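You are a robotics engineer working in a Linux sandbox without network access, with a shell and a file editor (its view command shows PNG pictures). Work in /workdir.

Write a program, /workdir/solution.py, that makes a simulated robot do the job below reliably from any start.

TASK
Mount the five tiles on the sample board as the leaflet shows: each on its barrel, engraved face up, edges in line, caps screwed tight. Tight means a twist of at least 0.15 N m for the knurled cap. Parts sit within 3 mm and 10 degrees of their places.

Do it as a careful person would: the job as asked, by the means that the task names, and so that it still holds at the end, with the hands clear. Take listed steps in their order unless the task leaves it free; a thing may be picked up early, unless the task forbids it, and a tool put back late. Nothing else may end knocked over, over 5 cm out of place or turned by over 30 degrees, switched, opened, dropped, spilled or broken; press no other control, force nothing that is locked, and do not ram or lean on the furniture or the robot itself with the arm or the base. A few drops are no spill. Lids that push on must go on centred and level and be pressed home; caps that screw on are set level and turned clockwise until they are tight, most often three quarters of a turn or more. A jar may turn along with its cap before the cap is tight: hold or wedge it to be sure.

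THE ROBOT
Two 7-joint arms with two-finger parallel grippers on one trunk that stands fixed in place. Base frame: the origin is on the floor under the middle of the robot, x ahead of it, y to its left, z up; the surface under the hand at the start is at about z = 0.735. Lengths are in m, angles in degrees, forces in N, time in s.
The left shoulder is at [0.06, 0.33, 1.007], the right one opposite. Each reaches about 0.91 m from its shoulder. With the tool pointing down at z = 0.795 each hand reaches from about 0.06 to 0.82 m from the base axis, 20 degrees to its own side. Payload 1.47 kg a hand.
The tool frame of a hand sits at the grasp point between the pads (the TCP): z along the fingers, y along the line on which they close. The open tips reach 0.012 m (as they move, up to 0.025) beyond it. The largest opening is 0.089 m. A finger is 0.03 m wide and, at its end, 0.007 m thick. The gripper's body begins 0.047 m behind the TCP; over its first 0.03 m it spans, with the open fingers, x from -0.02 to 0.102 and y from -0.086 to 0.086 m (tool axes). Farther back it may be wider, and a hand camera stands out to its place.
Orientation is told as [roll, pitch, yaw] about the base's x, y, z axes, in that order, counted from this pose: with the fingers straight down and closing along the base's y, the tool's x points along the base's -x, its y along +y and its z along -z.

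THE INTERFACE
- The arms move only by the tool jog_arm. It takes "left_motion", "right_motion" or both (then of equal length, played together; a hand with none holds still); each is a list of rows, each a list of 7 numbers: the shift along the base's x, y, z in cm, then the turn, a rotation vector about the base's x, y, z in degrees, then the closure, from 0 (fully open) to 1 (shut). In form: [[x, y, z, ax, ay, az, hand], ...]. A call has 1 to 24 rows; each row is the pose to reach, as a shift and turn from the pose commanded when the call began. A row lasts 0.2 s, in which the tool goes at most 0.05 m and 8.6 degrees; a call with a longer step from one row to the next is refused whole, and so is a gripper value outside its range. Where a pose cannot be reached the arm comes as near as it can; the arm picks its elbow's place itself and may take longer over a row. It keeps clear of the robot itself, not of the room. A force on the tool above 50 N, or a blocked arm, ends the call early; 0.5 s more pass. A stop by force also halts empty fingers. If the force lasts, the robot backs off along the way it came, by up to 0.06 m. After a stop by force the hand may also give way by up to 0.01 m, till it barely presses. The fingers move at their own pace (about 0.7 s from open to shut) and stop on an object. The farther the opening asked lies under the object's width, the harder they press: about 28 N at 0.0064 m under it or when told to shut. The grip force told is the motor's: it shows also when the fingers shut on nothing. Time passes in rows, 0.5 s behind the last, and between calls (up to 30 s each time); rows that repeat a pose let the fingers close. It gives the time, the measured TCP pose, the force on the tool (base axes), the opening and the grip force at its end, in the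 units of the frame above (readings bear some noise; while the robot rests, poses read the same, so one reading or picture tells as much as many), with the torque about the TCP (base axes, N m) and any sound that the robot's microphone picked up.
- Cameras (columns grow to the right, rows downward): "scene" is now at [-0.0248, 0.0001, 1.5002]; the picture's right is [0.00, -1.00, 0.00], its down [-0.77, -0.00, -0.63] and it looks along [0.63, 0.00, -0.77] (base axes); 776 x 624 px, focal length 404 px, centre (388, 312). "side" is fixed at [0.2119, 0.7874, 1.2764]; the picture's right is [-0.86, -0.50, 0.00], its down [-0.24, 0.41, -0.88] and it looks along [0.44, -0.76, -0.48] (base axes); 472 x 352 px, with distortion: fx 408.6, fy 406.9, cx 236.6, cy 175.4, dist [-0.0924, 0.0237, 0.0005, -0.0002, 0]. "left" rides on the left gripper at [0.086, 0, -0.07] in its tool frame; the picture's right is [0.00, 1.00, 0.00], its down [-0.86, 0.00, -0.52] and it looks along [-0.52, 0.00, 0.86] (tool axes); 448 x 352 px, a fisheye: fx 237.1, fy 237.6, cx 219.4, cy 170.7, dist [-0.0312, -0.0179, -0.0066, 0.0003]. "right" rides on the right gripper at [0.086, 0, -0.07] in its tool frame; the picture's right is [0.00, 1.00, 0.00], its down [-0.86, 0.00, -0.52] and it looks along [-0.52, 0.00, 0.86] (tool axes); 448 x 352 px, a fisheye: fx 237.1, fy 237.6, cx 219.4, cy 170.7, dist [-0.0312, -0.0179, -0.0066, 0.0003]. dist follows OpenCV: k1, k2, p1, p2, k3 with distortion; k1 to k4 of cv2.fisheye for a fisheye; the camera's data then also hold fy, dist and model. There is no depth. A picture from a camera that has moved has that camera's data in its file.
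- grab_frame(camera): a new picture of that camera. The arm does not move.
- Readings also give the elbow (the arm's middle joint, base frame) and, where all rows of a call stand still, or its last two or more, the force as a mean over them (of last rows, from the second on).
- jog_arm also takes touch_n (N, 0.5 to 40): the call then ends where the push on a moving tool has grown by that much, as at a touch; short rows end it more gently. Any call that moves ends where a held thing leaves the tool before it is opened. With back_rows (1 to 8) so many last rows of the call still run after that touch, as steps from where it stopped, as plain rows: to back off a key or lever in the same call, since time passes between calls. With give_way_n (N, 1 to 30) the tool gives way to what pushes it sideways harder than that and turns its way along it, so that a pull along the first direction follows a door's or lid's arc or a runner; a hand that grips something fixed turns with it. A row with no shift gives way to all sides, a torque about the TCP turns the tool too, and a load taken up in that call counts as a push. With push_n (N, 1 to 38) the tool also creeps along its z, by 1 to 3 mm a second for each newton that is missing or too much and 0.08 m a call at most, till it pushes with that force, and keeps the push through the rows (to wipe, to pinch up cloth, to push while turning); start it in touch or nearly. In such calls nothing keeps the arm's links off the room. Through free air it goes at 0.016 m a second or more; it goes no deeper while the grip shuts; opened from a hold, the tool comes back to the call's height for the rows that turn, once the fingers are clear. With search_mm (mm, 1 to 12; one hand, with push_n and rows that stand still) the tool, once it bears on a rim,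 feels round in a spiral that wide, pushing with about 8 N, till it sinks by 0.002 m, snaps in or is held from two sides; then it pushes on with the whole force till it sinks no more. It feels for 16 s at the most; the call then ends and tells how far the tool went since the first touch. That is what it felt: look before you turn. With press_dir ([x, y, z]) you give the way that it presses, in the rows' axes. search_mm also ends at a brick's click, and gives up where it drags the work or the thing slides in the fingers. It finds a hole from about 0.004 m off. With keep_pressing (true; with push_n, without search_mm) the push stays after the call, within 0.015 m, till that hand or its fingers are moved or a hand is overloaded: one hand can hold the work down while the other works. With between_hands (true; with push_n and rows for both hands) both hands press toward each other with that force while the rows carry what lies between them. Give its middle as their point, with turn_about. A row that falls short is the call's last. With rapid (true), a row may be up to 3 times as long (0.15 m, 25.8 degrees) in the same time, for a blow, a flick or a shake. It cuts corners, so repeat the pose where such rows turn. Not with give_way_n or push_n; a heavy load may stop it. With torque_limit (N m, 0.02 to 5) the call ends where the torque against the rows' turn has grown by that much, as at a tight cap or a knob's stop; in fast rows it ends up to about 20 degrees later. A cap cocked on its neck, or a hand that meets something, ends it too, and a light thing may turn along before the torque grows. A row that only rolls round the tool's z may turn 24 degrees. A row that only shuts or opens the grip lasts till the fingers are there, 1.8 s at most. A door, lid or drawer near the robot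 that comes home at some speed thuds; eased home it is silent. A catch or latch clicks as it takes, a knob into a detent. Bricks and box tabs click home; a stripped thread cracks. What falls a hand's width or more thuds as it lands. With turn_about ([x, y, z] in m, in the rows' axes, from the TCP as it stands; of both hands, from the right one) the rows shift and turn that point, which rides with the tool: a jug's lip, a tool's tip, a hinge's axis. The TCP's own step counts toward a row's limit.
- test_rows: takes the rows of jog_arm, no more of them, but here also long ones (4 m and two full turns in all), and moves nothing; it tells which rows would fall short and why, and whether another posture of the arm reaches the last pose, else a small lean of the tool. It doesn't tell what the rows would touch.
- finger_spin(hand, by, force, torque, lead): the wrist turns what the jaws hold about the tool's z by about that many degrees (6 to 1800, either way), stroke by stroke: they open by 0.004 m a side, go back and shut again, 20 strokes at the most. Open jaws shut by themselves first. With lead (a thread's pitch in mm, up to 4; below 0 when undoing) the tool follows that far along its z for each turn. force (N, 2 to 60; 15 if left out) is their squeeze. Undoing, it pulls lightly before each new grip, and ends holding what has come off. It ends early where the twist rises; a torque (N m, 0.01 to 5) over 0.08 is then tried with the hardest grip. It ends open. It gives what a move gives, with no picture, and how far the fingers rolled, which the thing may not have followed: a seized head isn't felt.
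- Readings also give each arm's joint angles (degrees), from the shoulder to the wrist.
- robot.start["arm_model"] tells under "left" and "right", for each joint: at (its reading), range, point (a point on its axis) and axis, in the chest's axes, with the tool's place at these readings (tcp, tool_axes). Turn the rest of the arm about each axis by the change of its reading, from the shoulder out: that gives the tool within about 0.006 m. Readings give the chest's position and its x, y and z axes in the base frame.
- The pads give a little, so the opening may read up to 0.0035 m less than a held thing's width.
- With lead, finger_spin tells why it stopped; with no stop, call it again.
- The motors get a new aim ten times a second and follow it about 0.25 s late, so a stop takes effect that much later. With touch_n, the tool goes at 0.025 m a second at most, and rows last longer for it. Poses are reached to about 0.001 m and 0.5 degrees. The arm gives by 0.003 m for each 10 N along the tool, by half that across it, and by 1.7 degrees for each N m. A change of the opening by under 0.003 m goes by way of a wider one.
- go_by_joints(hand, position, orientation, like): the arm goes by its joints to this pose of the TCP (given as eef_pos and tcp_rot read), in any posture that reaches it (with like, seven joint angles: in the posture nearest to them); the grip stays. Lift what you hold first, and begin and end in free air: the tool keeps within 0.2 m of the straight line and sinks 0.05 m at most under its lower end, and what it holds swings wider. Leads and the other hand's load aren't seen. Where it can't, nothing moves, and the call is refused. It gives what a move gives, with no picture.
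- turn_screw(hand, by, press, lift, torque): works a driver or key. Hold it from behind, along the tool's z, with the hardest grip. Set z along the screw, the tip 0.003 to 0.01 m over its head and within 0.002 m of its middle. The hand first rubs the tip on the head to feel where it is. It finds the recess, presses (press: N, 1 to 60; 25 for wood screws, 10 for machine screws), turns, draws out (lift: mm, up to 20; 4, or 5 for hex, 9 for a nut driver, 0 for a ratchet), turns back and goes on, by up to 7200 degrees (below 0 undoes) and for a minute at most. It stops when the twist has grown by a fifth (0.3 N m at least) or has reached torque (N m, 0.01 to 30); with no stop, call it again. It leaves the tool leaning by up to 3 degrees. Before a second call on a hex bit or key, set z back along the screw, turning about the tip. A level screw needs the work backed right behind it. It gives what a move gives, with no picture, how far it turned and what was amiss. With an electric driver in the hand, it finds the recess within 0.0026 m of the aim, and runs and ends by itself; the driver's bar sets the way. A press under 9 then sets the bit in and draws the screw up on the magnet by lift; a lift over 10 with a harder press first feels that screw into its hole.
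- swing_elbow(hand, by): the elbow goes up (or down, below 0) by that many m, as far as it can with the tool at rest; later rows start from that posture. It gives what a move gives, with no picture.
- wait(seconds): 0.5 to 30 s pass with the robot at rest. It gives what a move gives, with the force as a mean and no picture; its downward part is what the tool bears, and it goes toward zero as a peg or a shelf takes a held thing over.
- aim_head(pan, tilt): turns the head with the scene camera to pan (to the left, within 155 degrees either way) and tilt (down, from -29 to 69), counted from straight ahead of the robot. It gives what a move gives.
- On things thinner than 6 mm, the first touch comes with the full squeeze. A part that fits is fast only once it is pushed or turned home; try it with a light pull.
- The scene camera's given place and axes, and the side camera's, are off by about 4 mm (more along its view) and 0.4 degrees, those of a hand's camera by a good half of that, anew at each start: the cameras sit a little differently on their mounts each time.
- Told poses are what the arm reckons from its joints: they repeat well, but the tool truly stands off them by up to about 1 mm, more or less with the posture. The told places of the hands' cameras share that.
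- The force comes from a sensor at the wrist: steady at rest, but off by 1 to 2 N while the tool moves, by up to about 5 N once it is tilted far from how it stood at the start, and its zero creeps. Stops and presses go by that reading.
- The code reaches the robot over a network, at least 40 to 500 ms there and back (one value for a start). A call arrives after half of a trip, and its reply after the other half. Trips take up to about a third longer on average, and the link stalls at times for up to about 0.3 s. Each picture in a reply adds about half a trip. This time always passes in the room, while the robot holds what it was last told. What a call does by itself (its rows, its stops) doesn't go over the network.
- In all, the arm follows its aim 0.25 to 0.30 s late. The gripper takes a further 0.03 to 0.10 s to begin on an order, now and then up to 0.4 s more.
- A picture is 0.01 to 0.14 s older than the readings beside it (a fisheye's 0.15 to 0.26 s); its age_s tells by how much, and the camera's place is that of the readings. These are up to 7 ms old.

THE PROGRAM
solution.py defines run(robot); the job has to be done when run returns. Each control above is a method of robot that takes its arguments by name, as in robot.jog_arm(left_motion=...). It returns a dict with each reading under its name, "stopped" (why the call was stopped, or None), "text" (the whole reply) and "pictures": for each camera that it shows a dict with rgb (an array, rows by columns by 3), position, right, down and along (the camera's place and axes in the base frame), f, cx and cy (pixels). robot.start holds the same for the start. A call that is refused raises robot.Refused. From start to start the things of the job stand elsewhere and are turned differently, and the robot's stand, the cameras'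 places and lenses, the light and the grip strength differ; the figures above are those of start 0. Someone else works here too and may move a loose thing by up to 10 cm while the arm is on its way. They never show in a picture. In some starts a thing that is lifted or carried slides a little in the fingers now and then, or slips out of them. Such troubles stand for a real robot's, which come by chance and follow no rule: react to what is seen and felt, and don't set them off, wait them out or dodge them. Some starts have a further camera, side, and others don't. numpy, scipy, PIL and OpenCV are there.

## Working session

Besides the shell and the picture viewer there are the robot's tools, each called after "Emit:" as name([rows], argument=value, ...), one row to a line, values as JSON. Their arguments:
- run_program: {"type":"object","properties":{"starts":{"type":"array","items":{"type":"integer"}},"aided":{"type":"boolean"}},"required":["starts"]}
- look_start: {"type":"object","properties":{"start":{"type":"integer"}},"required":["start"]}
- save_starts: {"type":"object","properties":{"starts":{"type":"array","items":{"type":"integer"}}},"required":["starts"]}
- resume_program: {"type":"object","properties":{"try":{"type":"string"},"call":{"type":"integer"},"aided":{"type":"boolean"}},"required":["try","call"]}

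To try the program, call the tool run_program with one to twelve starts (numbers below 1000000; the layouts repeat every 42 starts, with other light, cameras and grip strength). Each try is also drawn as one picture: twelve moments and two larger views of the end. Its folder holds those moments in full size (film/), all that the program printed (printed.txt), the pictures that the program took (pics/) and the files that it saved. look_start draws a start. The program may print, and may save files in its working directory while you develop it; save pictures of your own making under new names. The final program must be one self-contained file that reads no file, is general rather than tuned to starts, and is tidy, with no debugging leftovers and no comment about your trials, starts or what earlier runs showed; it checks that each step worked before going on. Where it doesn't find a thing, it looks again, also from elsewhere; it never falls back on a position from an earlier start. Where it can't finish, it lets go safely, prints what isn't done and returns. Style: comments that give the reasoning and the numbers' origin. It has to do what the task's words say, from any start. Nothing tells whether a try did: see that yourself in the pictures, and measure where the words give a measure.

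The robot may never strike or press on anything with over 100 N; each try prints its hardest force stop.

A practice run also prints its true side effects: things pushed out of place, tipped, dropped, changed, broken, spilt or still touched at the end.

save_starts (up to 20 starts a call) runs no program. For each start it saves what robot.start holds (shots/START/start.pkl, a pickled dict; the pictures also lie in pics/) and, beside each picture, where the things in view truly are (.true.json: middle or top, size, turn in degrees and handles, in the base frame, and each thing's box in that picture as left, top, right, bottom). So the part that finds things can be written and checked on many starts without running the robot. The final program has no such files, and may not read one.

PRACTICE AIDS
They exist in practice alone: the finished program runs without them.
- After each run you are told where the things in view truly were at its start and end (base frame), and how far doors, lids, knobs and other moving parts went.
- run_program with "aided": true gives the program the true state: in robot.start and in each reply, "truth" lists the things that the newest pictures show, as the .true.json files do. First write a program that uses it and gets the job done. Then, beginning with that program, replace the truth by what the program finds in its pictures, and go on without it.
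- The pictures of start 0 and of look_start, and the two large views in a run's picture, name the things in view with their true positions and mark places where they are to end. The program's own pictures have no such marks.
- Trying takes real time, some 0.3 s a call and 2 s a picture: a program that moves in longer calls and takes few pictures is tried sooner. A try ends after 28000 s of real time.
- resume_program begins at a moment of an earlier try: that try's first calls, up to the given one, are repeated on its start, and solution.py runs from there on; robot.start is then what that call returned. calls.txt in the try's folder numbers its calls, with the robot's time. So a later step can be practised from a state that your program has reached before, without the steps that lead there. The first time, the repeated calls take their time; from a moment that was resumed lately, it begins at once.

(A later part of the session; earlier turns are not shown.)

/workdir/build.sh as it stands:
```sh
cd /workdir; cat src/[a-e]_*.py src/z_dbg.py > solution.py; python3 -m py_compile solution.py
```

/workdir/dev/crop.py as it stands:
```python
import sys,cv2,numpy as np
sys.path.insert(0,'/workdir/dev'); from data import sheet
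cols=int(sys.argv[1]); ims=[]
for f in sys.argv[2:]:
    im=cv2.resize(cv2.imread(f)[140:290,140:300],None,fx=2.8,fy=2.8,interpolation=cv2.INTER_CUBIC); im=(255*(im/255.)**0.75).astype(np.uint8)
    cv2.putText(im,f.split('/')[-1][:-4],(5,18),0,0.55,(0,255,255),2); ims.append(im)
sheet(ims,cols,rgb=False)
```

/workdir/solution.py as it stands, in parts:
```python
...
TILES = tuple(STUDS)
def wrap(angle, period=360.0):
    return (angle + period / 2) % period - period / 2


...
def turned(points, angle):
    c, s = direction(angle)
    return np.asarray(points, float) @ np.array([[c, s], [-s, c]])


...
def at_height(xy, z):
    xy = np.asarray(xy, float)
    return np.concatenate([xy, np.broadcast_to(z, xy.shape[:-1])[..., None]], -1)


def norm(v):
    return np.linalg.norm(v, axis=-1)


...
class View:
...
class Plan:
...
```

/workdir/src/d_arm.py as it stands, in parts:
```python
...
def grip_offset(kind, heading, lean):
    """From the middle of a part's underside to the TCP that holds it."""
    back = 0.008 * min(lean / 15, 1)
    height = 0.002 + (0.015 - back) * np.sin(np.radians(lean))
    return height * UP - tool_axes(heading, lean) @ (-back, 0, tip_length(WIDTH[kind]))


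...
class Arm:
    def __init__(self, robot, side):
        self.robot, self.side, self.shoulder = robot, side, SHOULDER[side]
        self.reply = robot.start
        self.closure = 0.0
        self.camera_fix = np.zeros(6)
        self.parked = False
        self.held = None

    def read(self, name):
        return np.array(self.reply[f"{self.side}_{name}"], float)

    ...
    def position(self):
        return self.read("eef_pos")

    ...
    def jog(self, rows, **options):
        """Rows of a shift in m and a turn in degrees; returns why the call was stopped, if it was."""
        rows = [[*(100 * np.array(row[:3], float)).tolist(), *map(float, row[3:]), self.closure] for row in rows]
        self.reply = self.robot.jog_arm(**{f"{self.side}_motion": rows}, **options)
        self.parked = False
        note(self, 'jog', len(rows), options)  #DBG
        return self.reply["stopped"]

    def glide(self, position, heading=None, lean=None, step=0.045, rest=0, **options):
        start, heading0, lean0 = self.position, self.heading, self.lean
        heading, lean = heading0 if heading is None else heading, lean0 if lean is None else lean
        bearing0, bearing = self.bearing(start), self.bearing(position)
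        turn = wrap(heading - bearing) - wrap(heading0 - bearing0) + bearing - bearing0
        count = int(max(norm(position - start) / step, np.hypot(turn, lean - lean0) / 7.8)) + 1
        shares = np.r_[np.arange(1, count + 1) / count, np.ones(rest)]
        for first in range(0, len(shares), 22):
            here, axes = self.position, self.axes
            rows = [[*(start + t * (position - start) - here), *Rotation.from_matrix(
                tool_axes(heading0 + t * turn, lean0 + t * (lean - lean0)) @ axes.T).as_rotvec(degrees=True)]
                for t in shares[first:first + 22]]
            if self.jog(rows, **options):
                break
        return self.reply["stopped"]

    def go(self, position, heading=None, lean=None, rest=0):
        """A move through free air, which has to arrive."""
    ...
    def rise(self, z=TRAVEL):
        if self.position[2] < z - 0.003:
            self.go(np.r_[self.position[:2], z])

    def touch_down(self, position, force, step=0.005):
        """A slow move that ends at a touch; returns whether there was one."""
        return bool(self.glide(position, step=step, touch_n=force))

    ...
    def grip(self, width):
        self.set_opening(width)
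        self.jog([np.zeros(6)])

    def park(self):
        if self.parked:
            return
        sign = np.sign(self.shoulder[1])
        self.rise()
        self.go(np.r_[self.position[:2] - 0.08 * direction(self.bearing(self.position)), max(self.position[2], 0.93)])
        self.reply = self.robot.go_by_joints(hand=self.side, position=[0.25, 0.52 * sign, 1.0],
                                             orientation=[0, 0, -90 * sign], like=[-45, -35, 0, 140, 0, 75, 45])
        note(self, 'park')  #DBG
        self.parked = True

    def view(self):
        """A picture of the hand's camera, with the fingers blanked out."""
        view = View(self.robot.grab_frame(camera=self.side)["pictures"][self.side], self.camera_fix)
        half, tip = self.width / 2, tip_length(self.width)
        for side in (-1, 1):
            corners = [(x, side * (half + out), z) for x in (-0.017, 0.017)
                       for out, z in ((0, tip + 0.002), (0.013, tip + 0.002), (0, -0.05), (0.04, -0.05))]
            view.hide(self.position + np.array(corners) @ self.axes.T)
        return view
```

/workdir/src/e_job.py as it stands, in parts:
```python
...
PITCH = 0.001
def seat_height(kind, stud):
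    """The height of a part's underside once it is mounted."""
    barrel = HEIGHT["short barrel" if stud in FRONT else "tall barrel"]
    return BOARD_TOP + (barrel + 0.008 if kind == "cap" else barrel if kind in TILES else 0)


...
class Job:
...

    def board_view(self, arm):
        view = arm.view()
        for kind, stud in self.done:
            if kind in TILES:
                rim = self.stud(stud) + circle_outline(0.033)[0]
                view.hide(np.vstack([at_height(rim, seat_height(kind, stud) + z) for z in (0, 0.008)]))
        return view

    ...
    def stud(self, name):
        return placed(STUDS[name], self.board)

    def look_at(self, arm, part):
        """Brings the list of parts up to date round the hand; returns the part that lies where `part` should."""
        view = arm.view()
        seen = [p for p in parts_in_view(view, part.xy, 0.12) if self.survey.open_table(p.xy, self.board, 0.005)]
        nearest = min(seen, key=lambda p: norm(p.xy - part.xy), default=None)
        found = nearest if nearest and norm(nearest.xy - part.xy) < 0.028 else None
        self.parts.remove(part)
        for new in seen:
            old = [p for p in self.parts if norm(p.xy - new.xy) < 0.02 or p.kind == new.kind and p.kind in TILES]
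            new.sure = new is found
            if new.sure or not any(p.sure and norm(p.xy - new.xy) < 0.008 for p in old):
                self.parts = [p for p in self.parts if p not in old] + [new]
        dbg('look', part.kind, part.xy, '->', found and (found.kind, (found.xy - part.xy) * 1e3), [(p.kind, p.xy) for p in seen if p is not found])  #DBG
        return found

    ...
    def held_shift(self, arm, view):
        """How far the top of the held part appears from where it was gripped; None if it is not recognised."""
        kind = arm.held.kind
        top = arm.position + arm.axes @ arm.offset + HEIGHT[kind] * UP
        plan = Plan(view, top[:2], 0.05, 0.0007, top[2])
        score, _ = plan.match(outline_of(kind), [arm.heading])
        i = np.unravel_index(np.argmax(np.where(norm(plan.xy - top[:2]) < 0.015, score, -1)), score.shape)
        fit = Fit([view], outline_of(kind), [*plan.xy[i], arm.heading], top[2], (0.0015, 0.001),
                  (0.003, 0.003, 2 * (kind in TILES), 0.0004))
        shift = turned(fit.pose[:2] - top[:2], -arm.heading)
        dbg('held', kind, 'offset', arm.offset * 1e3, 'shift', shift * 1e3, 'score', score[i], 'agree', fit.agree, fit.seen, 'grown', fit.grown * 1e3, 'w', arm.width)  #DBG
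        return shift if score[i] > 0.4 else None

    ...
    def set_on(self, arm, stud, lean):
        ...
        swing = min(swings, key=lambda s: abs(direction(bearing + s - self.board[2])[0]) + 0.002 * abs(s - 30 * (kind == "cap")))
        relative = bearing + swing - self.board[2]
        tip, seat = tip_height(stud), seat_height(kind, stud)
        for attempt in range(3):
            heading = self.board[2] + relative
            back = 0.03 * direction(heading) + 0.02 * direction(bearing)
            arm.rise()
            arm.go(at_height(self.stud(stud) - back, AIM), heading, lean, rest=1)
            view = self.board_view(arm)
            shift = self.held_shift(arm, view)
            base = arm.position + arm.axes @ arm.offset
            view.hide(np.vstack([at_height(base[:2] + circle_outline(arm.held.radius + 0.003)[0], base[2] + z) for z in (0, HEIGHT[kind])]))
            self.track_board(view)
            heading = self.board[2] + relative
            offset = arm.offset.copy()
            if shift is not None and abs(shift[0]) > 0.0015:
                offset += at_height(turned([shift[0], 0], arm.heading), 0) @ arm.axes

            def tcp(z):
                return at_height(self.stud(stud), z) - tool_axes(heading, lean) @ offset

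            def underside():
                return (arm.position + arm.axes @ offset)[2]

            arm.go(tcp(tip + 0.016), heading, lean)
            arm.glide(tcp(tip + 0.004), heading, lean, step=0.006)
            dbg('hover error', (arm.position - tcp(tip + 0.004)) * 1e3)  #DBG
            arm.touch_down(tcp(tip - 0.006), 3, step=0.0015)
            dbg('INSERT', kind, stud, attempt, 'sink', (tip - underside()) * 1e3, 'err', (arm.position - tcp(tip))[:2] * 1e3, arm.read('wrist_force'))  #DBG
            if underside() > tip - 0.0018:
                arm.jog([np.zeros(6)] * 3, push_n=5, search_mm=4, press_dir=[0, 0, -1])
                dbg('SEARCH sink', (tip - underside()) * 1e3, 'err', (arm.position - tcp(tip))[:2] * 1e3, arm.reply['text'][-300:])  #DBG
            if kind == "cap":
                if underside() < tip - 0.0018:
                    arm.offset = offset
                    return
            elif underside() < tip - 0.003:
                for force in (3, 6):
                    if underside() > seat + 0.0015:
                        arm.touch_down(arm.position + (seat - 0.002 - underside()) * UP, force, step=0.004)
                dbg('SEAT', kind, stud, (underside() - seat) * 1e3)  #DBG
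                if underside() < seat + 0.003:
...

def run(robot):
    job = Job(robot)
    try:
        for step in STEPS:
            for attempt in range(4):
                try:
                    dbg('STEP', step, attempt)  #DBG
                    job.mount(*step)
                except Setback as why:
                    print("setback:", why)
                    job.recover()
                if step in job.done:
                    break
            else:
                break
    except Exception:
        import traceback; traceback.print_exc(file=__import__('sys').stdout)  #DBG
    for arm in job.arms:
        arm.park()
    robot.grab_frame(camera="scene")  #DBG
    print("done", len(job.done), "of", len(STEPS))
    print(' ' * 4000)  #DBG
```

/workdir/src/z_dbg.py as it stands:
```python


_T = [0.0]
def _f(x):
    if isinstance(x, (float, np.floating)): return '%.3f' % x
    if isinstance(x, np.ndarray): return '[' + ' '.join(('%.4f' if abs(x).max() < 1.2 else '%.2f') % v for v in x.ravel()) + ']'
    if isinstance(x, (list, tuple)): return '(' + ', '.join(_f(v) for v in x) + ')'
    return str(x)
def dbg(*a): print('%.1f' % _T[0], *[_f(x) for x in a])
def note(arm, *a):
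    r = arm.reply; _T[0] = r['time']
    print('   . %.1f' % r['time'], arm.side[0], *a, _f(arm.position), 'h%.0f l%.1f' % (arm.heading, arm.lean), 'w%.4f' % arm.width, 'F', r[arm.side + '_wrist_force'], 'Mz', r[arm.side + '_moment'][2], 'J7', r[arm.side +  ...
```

```bash
cd /workdir; ls runs/013_start0/pics/*_left.png | xargs -n1 basename | tr '\n' ' '; grep grab runs/013_start0/calls.txt | awk '{printf "%s ",$1}'
```

```text
000_left.png 020_left.png 022_left.png 025_left.png 027_left.png 030_left.png 035_left.png 038_left.png 048_left.png 051_left.png 053_left.png 055_left.png 081_left.png 085_left.png 089_left.png 099_left.png 146_left.png 151_left.png 154_left.png 163_left.png 165_left.png 170_left.png 173_left.png 182_left.png 184_left.png 189_left.png 192_left.png 201_left.png 221_left.png 225_left.png 228_left.png 237_left.png 262_left.png 266_left.png 275_left.png 279_left.png 282_left.png 291_left.png 293_left.png 297_left.png 300_left.png 309_left.png 311_left.png 315_left.png 318_left.png 423_left.png 425_left.png 430_left.png 433_left.png 524_left.png 526_left.png 530_left.png 533_left.png 5 7 9 11 15 17 19 21 23 27 30 38 40 42 44 48 50 54 64 68 71 79 83 87 95 99 102 108 116 120 124 127 135 137 141 144 152 154 158 161 169 173 177 187 191 194 202 206 210 213 221 225 229 237 241 244 252 254 258 261 269 271 275 278 378 380 384 387 475 477 481 484 
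```

```bash
cd /workdir; cat > dev/pic.py <<'E'
import glob,sys
def pics(run): return sorted([f for f in glob.glob(f'/workdir/runs/{run}/pics/*.png') if not f.split('/')[-1].startswith('000_')],key=lambda f:int(f.split('/')[-1].split('_')[0]))
def at(run,t):
    ts=[float(l.split()[1]) for l in open(f'/workdir/runs/{run}/calls.txt') if 'grab_frame' in l]
    i=min(range(len(ts)),key=lambda i:abs(ts[i]-t-0.1)); return pics(run)[i]
if __name__=='__main__': print(*[at(sys.argv[1],float(t)) for t in sys.argv[2:]])
E
python3 dev/crop.py 4 $(python3 dev/pic.py 013_start0 242.5 245.5 366.3 369.3 414.2 416.8 659.6 663.6 218.2 222.6) $(python3 dev/pic.py 013_start1 510.6 514.8)
```

```text
(no output)
```

View /workdir/v/m.png

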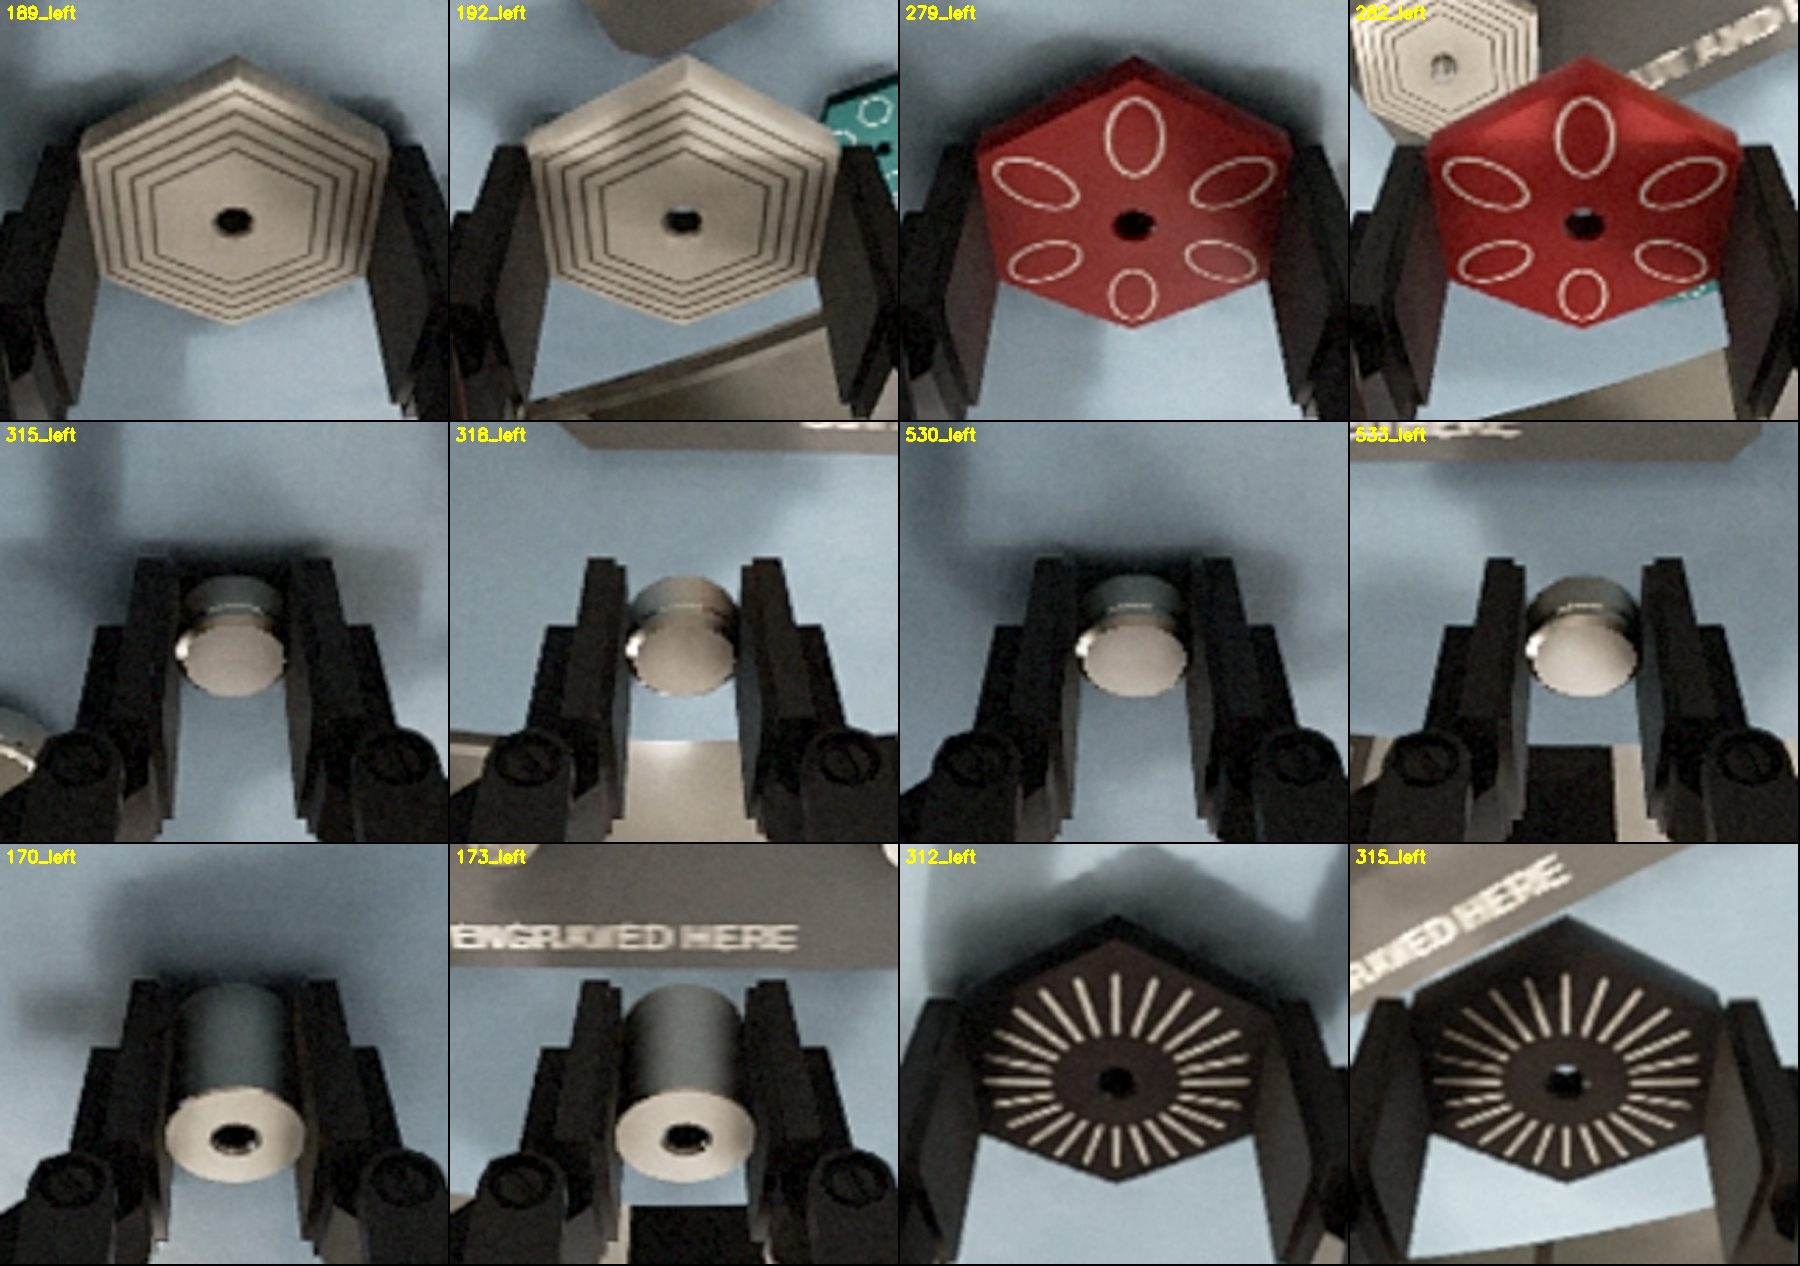

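```bash
cd /workdir; python3 - <<'E'
s=open('src/d_arm.py').read()
s=s.replace('''        self.held = None

''','''        self.held = None
        self.aim = self.position

''',1)
s=s.replace('''        rows = [[*(100 * np.array(row[:3], float)).tolist(), *map(float, row[3:]), self.closure] for row in rows]
        self.reply = self.robot.jog_arm(**{f"{self.side}_motion": rows}, **options)
        self.parked = False
''','''        self.aim = self.aim + rows[-1][:3]
        rows = [[*(100 * np.array(row[:3], float)).tolist(), *map(float, row[3:]), self.closure] for row in rows]
        self.reply = self.robot.jog_arm(**{f"{self.side}_motion": rows}, **options)
        self.parked = False
        lag = self.position - self.aim
        if self.reply["stopped"] or norm(lag) > 0.003 or "push_n" in options or "turn_about" in options:
            self.aim = self.position
        elif norm(self.read("wrist_force")) < 2:
            self.aim = self.aim + 0.2 * lag
''')
s=s.replace("start, heading0, lean0 = self.position, self.heading, self.lean","start, heading0, lean0 = self.aim, self.heading, self.lean")
s=s.replace("here, axes = self.position, self.axes","here, axes = self.aim, self.axes")
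s=s.replace("self.go(np.r_[self.position[:2], z])","self.go(np.r_[self.aim[:2], z])")
s=s.replace("        self.parked = True\n","        self.aim, self.parked = self.position, True\n")
s=s.replace('''    def view(self):
        """A picture of the hand's camera, with the fingers blanked out."""
        view = View(self.robot.grab_frame(camera=self.side)["pictures"][self.side], self.camera_fix)
        half,''','''    def view(self):
        return View(self.robot.grab_frame(camera=self.side)["pictures"][self.side], self.camera_fix)

    def hide_fingers(self, view):
        half,''')
open('src/d_arm.py','w').write(s)
s=open('src/e_job.py').read()
s=s.replace('''    def board_view(self, arm):
        view = arm.view()
''','''    def board_view(self, arm, view=None):
        view = arm.hide_fingers(view or arm.view())
''')
s=s.replace('''        view = arm.view()
        seen = [p for''','''        view = arm.hide_fingers(arm.view())
        seen = [p for''')
s=s.replace('''            old = [p for p in self.parts if norm(p.xy - new.xy) < 0.02 or p.kind == new.kind and p.kind in TILES]
            new.sure = new is found
            if new.sure or not any(p.sure and norm(p.xy - new.xy) < 0.008 for p in old):
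                self.parts = [p for p in self.parts if p not in old] + [new]
''','''            old = [p for p in self.parts if norm(p.xy - new.xy) < 0.02]
            new.sure = new is found
            if new.sure or all(p.kind is None for p in old):
                self.parts = [p for p in self.parts if p not in old] + [new]
''')
s=s.replace('''            view = self.board_view(arm)
            shift = self.held_shift(arm, view)
''','''            view = arm.view()
            shift = self.held_shift(arm, view)
            self.board_view(arm, view)
''')
s=s.replace("        plan = Plan(view, top[:2], 0.05, 0.0007, top[2])","        rec('held', kind=kind, top=top, heading=arm.heading, fix=arm.camera_fix)  #DBG\n        plan = Plan(view, top[:2], 0.05, 0.0007, top[2])")
s=s.replace("arm.touch_down(tcp(tip - 0.006), 3, step=0.0015)","arm.touch_down(tcp(tip - 0.006), 6, step=0.0015)")
s=s.replace("if underside() > tip - 0.0018:","if underside() > tip - (0.0025 if kind == 'cap' else 0.004):").replace("if underside() < tip - 0.0018:","if underside() < tip - 0.0025:")
s=s.replace("arm.reply['text'][-300:])","'relative', turned((arm.position - tcp(tip))[:2] * 1e3, -heading))")
s=s.replace("def run(robot):\n","def run(robot):\n    robot = Spy(robot)  #DBG\n")
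s=s.replace("    print(' ' * 4000)  #DBG","    finish()  #DBG")
open('src/e_job.py','w').write(s)
E
cat >> src/z_dbg.py <<'E'
_R = []; _N = [0]; _TR = [None]
class Spy:
    def __init__(s, r): s.r = r
    def __getattr__(s, k): return getattr(s.r, k)
    def grab_frame(s, **k):
        r = s.r.grab_frame(**k); _N[0] += 1; _TR[0] = r.get('truth'); _R.append(dict(tag='pic', pic=_N[0] - 1, t=_T[0], truth=_TR[0])); return r
def rec(tag, **k): _R.append(dict(tag=tag, pic=_N[0] - 1, t=_T[0], **k))
def finish():
    import pickle; pickle.dump(_R, open('rec.pkl', 'wb')); print(' ' * 4000)
E
sh build.sh; cat >> solution.py <<'E'
def note(arm,*a): _T[0]=arm.reply['time']
def screw(self, arm, stud, lean):
    bearing = arm.bearing(self.stud(stud)); axis=(arm.position + arm.axes @ arm.offset)[:2]
    sw=lambda: wrap(arm.heading-bearing); total=0
    def roll(angle, sink=0, step=24, **o):
        n=int(np.ceil(abs(angle)/step)); return arm.jog([[0,0,-sink*t,0,0,angle*t] for t in np.arange(1,n+1)/n],**o)
    def regrip(rise):
        arm.grip(0.032); roll(140-sw()); arm.go(at_height(axis, seat_height('cap',stud)+rise)+grip_offset('cap',arm.heading,0),lean=0)
        z=arm.read('moment')[2]; arm.grip(0); return z
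    def tr(tag):
        arm.view(); print(tag,[(t['name'][:7],t['yaw'],t['centre']) for t in _TR[0] if 'board' in t['name'] or norm(np.array(t['centre'][:2])-axis)<0.01 and 'barrel' not in t['name']],'grip',arm.read('grip_force'))
    for k in range(8):
        s0=sw(); st=roll(-140-s0,(s0+140)/360*PITCH,torque_limit=0.1); total+=s0-sw()
        if k==0 and not st:
            f0=arm.read('wrist_force')[2]; arm.jog([[0,0,0.0012,0,0,0]]*3); print('pull after',round(total),f0,arm.read('wrist_force')[2]); arm.jog([[0,0,-0.0012,0,0,0]])
        if st: break
        regrip(max(0.0035-total/360*PITCH,0.001))
    print('total',round(total),arm.read('moment')[2]); tr('stop')
    def probe(tag,step,n):
        out=[]
        for i in range(n): roll(step); out.append(round(float(z-arm.read('moment')[2]),2))
        print(tag,out); tr(tag)
    z=regrip(0.0005); probe('slow',-3,22)
    roll(-96); tr('fast'); probe('slow2',-3,12)
    z=regrip(0.0005); roll(-96); tr('fast2')
    print('limit .17',roll(-40,step=4,torque_limit=0.17)); arm.grip(0.032); arm.grip(0);print('limit .2',roll(-40,step=4,torque_limit=0.2)); tr('lim')
    arm.grip(0.032); z=arm.read('moment')[2]; arm.grip(0); probe('loosen',3,22)
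Job.screw=screw
STEPS=[('short barrel','white'),('white','white'),('cap','white')]
E
```

```text
(no output)
```

Emit:
run_program(starts=[3,47,48,54,61,63], aided=true)

```text
start 3: the program ran to its end; ended at 259 s after 185 calls; force stops 0; side effects: none; picture: runs/015_start3/film.png
truly, at the start (base frame, m): grey sample board middle [0.507, 0.095, 0.763], turned -86.0 degrees; short barrel middle [0.473, 0.364, 0.742], turned -70.0 degrees; white tile middle [0.438, 0.537, 0.739], turned 5.0 degrees; tall barrel middle [0.486, 0.457, 0.749], turned 137.0 degrees; red tile middle [0.661, 0.413, 0.739], turned 122.0 degrees; short barrel middle [0.367, -0.146, 0.742], turned 85.0 degrees; beige tile middle [0.526, -0.401, 0.739], turned -140.0 degrees; tall barrel middle [0.387, 0.019, 0.749], turned 80.0 degrees; teal tile middle [0.351, 0.122, 0.739], turned -81.0 degrees; short barrel middle [0.32, -0.154, 0.742], turned 164.0 degrees; black tile middle [0.538, -0.234, 0.739], turned 173.0 degrees; knurled cap middle [0.351, 0.194, 0.742], turned 178.0 degrees; knurled cap middle [0.479, 0.317, 0.742], turned 163.0 degrees; knurled cap middle [0.455, -0.323, 0.742], turned -95.0 degrees; knurled cap middle [0.407, -0.339, 0.742], turned 16.0 degrees; knurled cap middle [0.504, -0.17, 0.742], turned 21.0 degrees
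truly, at the end (base frame, m): grey sample board middle [0.506, 0.094, 0.763], turned -85.0 degrees; short barrel middle [0.488, 0.217, 0.756], turned -19.0 degrees; white tile middle [0.488, 0.217, 0.767], turned -24.0 degrees; tall barrel middle [0.486, 0.457, 0.749], turned 137.0 degrees; red tile middle [0.661, 0.413, 0.739], turned 122.0 degrees; short barrel middle [0.367, -0.146, 0.742], turned 85.0 degrees; beige tile middle [0.526, -0.401, 0.739], turned -140.0 degrees; tall barrel middle [0.387, 0.019, 0.749], turned 80.0 degrees; teal tile middle [0.351, 0.122, 0.739], turned -81.0 degrees; short barrel middle [0.32, -0.154, 0.742], turned 164.0 degrees; black tile middle [0.538, -0.234, 0.739], turned 173.0 degrees; knurled cap middle [0.351, 0.194, 0.742], turned 178.0 degrees; knurled cap middle [0.488, 0.217, 0.778], turned 174.0 degrees; knurled cap middle [0.455, -0.323, 0.742], turned -95.0 degrees; knurled cap middle [0.407, -0.339, 0.742], turned 16.0 degrees; knurled cap middle [0.504, -0.17, 0.742], turned 21.0 degrees

start 47: the program ran to its end; ended at 318 s after 183 calls; force stops 0; side effects: none; picture: runs/015_start47/film.png
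truly, at the start (base frame, m): grey sample board middle [0.589, 0.154, 0.763], turned -85.0 degrees; short barrel middle [0.552, 0.374, 0.742], turned 17.0 degrees; white tile middle [0.734, 0.173, 0.739], turned 95.0 degrees; tall barrel middle [0.47, 0.459, 0.749], turned 23.0 degrees; red tile middle [0.779, 0.428, 0.739], turned 134.0 degrees; short barrel middle [0.447, 0.059, 0.742], turned 66.0 degrees; beige tile middle [0.524, -0.288, 0.739], turned -104.0 degrees; tall barrel middle [0.71, -0.04, 0.749], turned 37.0 degrees; teal tile middle [0.621, 0.463, 0.739], turned 101.0 degrees; short barrel middle [0.601, -0.205, 0.742], turned -129.0 degrees; black tile middle [0.48, -0.095, 0.739], turned 39.0 degrees; knurled cap middle [0.621, 0.621, 0.742], turned 63.0 degrees; knurled cap middle [0.717, 0.249, 0.742], turned 13.0 degrees; knurled cap middle [0.783, 0.11, 0.742], turned -178.0 degrees; knurled cap middle [0.758, -0.17, 0.742], turned 90.0 degrees; knurled cap middle [0.698, -0.163, 0.742], turned 123.0 degrees
truly, at the end (base frame, m): grey sample board middle [0.588, 0.155, 0.763], turned -85.0 degrees; short barrel middle [0.568, 0.277, 0.756], turned 18.0 degrees; white tile middle [0.567, 0.277, 0.767], turned 95.0 degrees; tall barrel middle [0.47, 0.459, 0.749], turned 23.0 degrees; red tile middle [0.779, 0.428, 0.739], turned 134.0 degrees; short barrel middle [0.447, 0.059, 0.742], turned 66.0 degrees; beige tile middle [0.524, -0.288, 0.739], turned -104.0 degrees; tall barrel middle [0.71, -0.04, 0.749], turned 37.0 degrees; teal tile middle [0.621, 0.463, 0.739], turned 101.0 degrees; short barrel middle [0.601, -0.205, 0.742], turned -129.0 degrees; black tile middle [0.48, -0.095, 0.739], turned 39.0 degrees; knurled cap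 middle [0.621, 0.621, 0.742], turned 63.0 degrees; knurled cap middle [0.567, 0.277, 0.778], turned 54.0 degrees; knurled cap middle [0.783, 0.11, 0.742], turned -178.0 degrees; knurled cap middle [0.758, -0.17, 0.742], turned 90.0 degrees; knurled cap middle [0.698, -0.163, 0.742], turned 123.0 degrees

start 48: the program ran to its end; ended at 254 s after 209 calls; force stops 0; side effects: none; picture: runs/015_start48/film.png
truly, at the start (base frame, m): grey sample board middle [0.55, 0.151, 0.763], turned -95.0 degrees; short barrel middle [0.77, 0.165, 0.742], turned -86.0 degrees; white tile middle [0.818, 0.447, 0.739], turned -177.0 degrees; tall barrel middle [0.505, 0.593, 0.749], turned 72.0 degrees; red tile middle [0.613, 0.405, 0.739], turned 72.0 degrees; short barrel middle [0.645, -0.228, 0.742], turned 120.0 degrees; beige tile middle [0.742, -0.289, 0.739], turned -51.0 degrees; tall barrel middle [0.48, -0.129, 0.749], turned 15.0 degrees; teal tile middle [0.445, 0.429, 0.739], turned 148.0 degrees; short barrel middle [0.557, -0.161, 0.742], turned -114.0 degrees; black tile middle [0.804, -0.096, 0.739], turned -13.0 degrees; knurled cap middle [0.706, 0.289, 0.742], turned -14.0 degrees; knurled cap middle [0.736, 0.533, 0.742], turned -175.0 degrees; knurled cap middle [0.664, 0.066, 0.742], turned -43.0 degrees; knurled cap middle [0.567, -0.089, 0.742], turned 170.0 degrees; knurled cap middle [0.609, -0.101, 0.742], turned -83.0 degrees
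truly, at the end (base frame, m): grey sample board middle [0.549, 0.151, 0.763], turned -95.0 degrees; short barrel middle [0.551, 0.275, 0.756], turned -56.0 degrees; white tile middle [0.551, 0.276, 0.767], turned 145.0 degrees; tall barrel middle [0.505, 0.593, 0.749], turned 72.0 degrees; red tile middle [0.613, 0.405, 0.739], turned 72.0 degrees; short barrel middle [0.645, -0.228, 0.742], turned 120.0 degrees; beige tile middle [0.742, -0.289, 0.739], turned -51.0 degrees; tall barrel middle [0.48, -0.129, 0.749], turned 15.0 degrees; teal tile middle [0.445, 0.429, 0.739], turned 148.0 degrees; short barrel middle [0.557, -0.161, 0.742], turned -114.0 degrees; black tile middle [0.804, -0.096, 0.739], turned -13.0 degrees; knurled cap middle [0.551, 0.275, 0.778], turned 19.0 degrees; knurled cap middle [0.736, 0.533, 0.742], turned -175.0 degrees; knurled cap middle [0.664, 0.066, 0.742], turned -43.0 degrees; knurled cap middle [0.567, -0.089, 0.742], turned 170.0 degrees; knurled cap middle [0.609, -0.101, 0.742], turned -83.0 degrees

start 54: the program ran to its end; ended at 251 s after 188 calls; force stops 0; side effects: none; picture: runs/015_start54/film.png
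truly, at the start (base frame, m): grey sample board middle [0.467, 0.081, 0.763], turned -163.0 degrees; short barrel middle [0.641, 0.53, 0.742], turned 156.0 degrees; white tile middle [0.459, 0.501, 0.739], turned -150.0 degrees; tall barrel middle [0.456, 0.382, 0.749], turned 93.0 degrees; red tile middle [0.573, 0.488, 0.739], turned -167.0 degrees; short barrel middle [0.556, -0.228, 0.742], turned -168.0 degrees; beige tile middle [0.535, -0.376, 0.739], turned -74.0 degrees; tall barrel middle [0.424, -0.116, 0.749], turned -21.0 degrees; teal tile middle [0.426, 0.259, 0.739], turned 149.0 degrees; short barrel middle [0.64, -0.179, 0.742], turned -160.0 degrees; black tile middle [0.523, -0.119, 0.739], turned -1.0 degrees; knurled cap middle [0.658, 0.253, 0.742], turned 102.0 degrees; knurled cap middle [0.353, 0.333, 0.742], turned 117.0 degrees; knurled cap middle [0.319, -0.197, 0.742], turned -90.0 degrees; knurled cap middle [0.341, -0.089, 0.742], turned -65.0 degrees; knurled cap middle [0.607, -0.083, 0.742], turned 17.0 degrees
truly, at the end (base frame, m): grey sample board middle [0.467, 0.081, 0.763], turned -163.0 degrees; short barrel middle [0.641, 0.53, 0.742], turned 156.0 degrees; white tile middle [0.584, 0.125, 0.767], turned 136.0 degrees; tall barrel middle [0.456, 0.382, 0.749], turned 93.0 degrees; red tile middle [0.573, 0.488, 0.739], turned -167.0 degrees; short barrel middle [0.556, -0.228, 0.742], turned -168.0 degrees; beige tile middle [0.535, -0.376, 0.739], turned -74.0 degrees; tall barrel middle [0.424, -0.116, 0.749], turned -21.0 degrees; teal tile middle [0.426, 0.259, 0.739], turned 149.0 degrees; short barrel middle [0.584, 0.125, 0.756], turned -67.0 degrees; black tile middle [0.523, -0.119, 0.739], turned -1.0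 degrees; knurled cap middle [0.584, 0.125, 0.778], turned 35.0 degrees; knurled cap middle [0.353, 0.333, 0.742], turned 117.0 degrees; knurled cap middle [0.319, -0.197, 0.742], turned -90.0 degrees; knurled cap middle [0.341, -0.089, 0.742], turned -65.0 degrees; knurled cap middle [0.607, -0.083, 0.742], turned 17.0 degrees

start 61: the program ran to its end; ended at 290 s after 182 calls; force stops 0; side effects: none; picture: runs/015_start61/film.png
truly, at the start (base frame, m): grey sample board middle [0.442, 0.211, 0.763], turned 92.0 degrees; short barrel middle [0.602, 0.512, 0.742], turned 19.0 degrees; white tile middle [0.635, 0.116, 0.739], turned 31.0 degrees; tall barrel middle [0.612, 0.457, 0.749], turned -62.0 degrees; red tile middle [0.608, 0.354, 0.739], turned 18.0 degrees; short barrel middle [0.551, -0.161, 0.742], turned -86.0 degrees; beige tile middle [0.41, -0.161, 0.739], turned -85.0 degrees; tall barrel middle [0.45, -0.225, 0.749], turned -112.0 degrees; teal tile middle [0.468, 0.53, 0.739], turned -101.0 degrees; short barrel middle [0.42, -0.007, 0.742], turned 144.0 degrees; black tile middle [0.665, -0.188, 0.739], turned 159.0 degrees; knurled cap middle [0.498, 0.683, 0.742], turned 126.0 degrees; knurled cap middle [0.42, 0.425, 0.742], turned -49.0 degrees; knurled cap middle [0.331, 0.111, 0.742], turned 124.0 degrees; knurled cap middle [0.603, -0.114, 0.742], turned 16.0 degrees; knurled cap middle [0.57, 0.013, 0.742], turned 99.0 degrees
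truly, at the end (base frame, m): grey sample board middle [0.441, 0.21, 0.763], turned 92.0 degrees; short barrel middle [0.602, 0.512, 0.742], turned 19.0 degrees; white tile middle [0.455, 0.086, 0.767], turned 32.0 degrees; tall barrel middle [0.612, 0.457, 0.749], turned -62.0 degrees; red tile middle [0.608, 0.354, 0.739], turned 18.0 degrees; short barrel middle [0.551, -0.161, 0.742], turned -86.0 degrees; beige tile middle [0.41, -0.161, 0.739], turned -85.0 degrees; tall barrel middle [0.45, -0.225, 0.749], turned -112.0 degrees; teal tile middle [0.468, 0.53, 0.739], turned -101.0 degrees; short barrel middle [0.455, 0.086, 0.756], turned -171.0 degrees; black tile middle [0.665, -0.188, 0.739], turned 159.0 degrees; knurled cap middle [0.498, 0.683, 0.742], turned 126.0 degrees; knurled cap middle [0.42, 0.425, 0.742], turned -49.0 degrees; knurled cap middle [0.455, 0.086, 0.778], turned 171.0 degrees; knurled cap middle [0.603, -0.114, 0.742], turned 16.0 degrees; knurled cap middle [0.57, 0.013, 0.742], turned 99.0 degrees

start 63: the program ran to its end; ended at 266 s after 204 calls; force stops 0; side effects: none; picture: runs/015_start63/film.png
truly, at the start (base frame, m): grey sample board middle [0.567, -0.098, 0.763], turned 91.0 degrees; short barrel middle [0.577, 0.329, 0.742], turned -178.0 degrees; white tile middle [0.559, 0.433, 0.739], turned -143.0 degrees; tall barrel middle [0.669, 0.087, 0.749], turned -126.0 degrees; red tile middle [0.565, 0.553, 0.739], turned -84.0 degrees; short barrel middle [0.546, -0.402, 0.742], turned 123.0 degrees; beige tile middle [0.709, -0.178, 0.739], turned -70.0 degrees; tall barrel middle [0.78, -0.344, 0.749], turned -159.0 degrees; teal tile middle [0.417, 0.0, 0.739], turned -171.0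 degrees; short barrel middle [0.492, -0.376, 0.742], turned 34.0 degrees; black tile middle [0.715, -0.016, 0.739], turned 158.0 degrees; knurled cap middle [0.662, 0.269, 0.742], turned 34.0 degrees; knurled cap middle [0.493, 0.286, 0.742], turned 176.0 degrees; knurled cap middle [0.4, -0.285, 0.742], turned 58.0 degrees; knurled cap middle [0.346, -0.235, 0.742], turned 3.0 degrees; knurled cap middle [0.414, -0.093, 0.742], turned -44.0 degrees
truly, at the end (base frame, m): grey sample board middle [0.566, -0.099, 0.763], turned 90.0 degrees; short barrel middle [0.577, 0.329, 0.742], turned -178.0 degrees; white tile middle [0.576, -0.223, 0.767], turned 151.0 degrees; tall barrel middle [0.669, 0.087, 0.749], turned -126.0 degrees; red tile middle [0.565, 0.553, 0.739], turned -84.0 degrees; short barrel middle [0.546, -0.402, 0.742], turned 123.0 degrees; beige tile middle [0.709, -0.178, 0.739], turned -70.0 degrees; tall barrel middle [0.78, -0.344, 0.749], turned -159.0 degrees; teal tile middle [0.417, 0.0, 0.739], turned -171.0 degrees; short barrel middle [0.576, -0.224, 0.756], turned 42.0 degrees; black tile middle [0.715, -0.016, 0.739], turned 158.0 degrees; knurled cap middle [0.662, 0.269, 0.742], turned 34.0 degrees; knurled cap middle [0.493, 0.286, 0.742], turned 176.0 degrees; knurled cap middle [0.576, -0.223, 0.778], turned 84.0 degrees; knurled cap middle [0.346, -0.235, 0.742], turned 3.0 degrees; knurled cap middle [0.414, -0.093, 0.742], turned -44.0 degrees
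```

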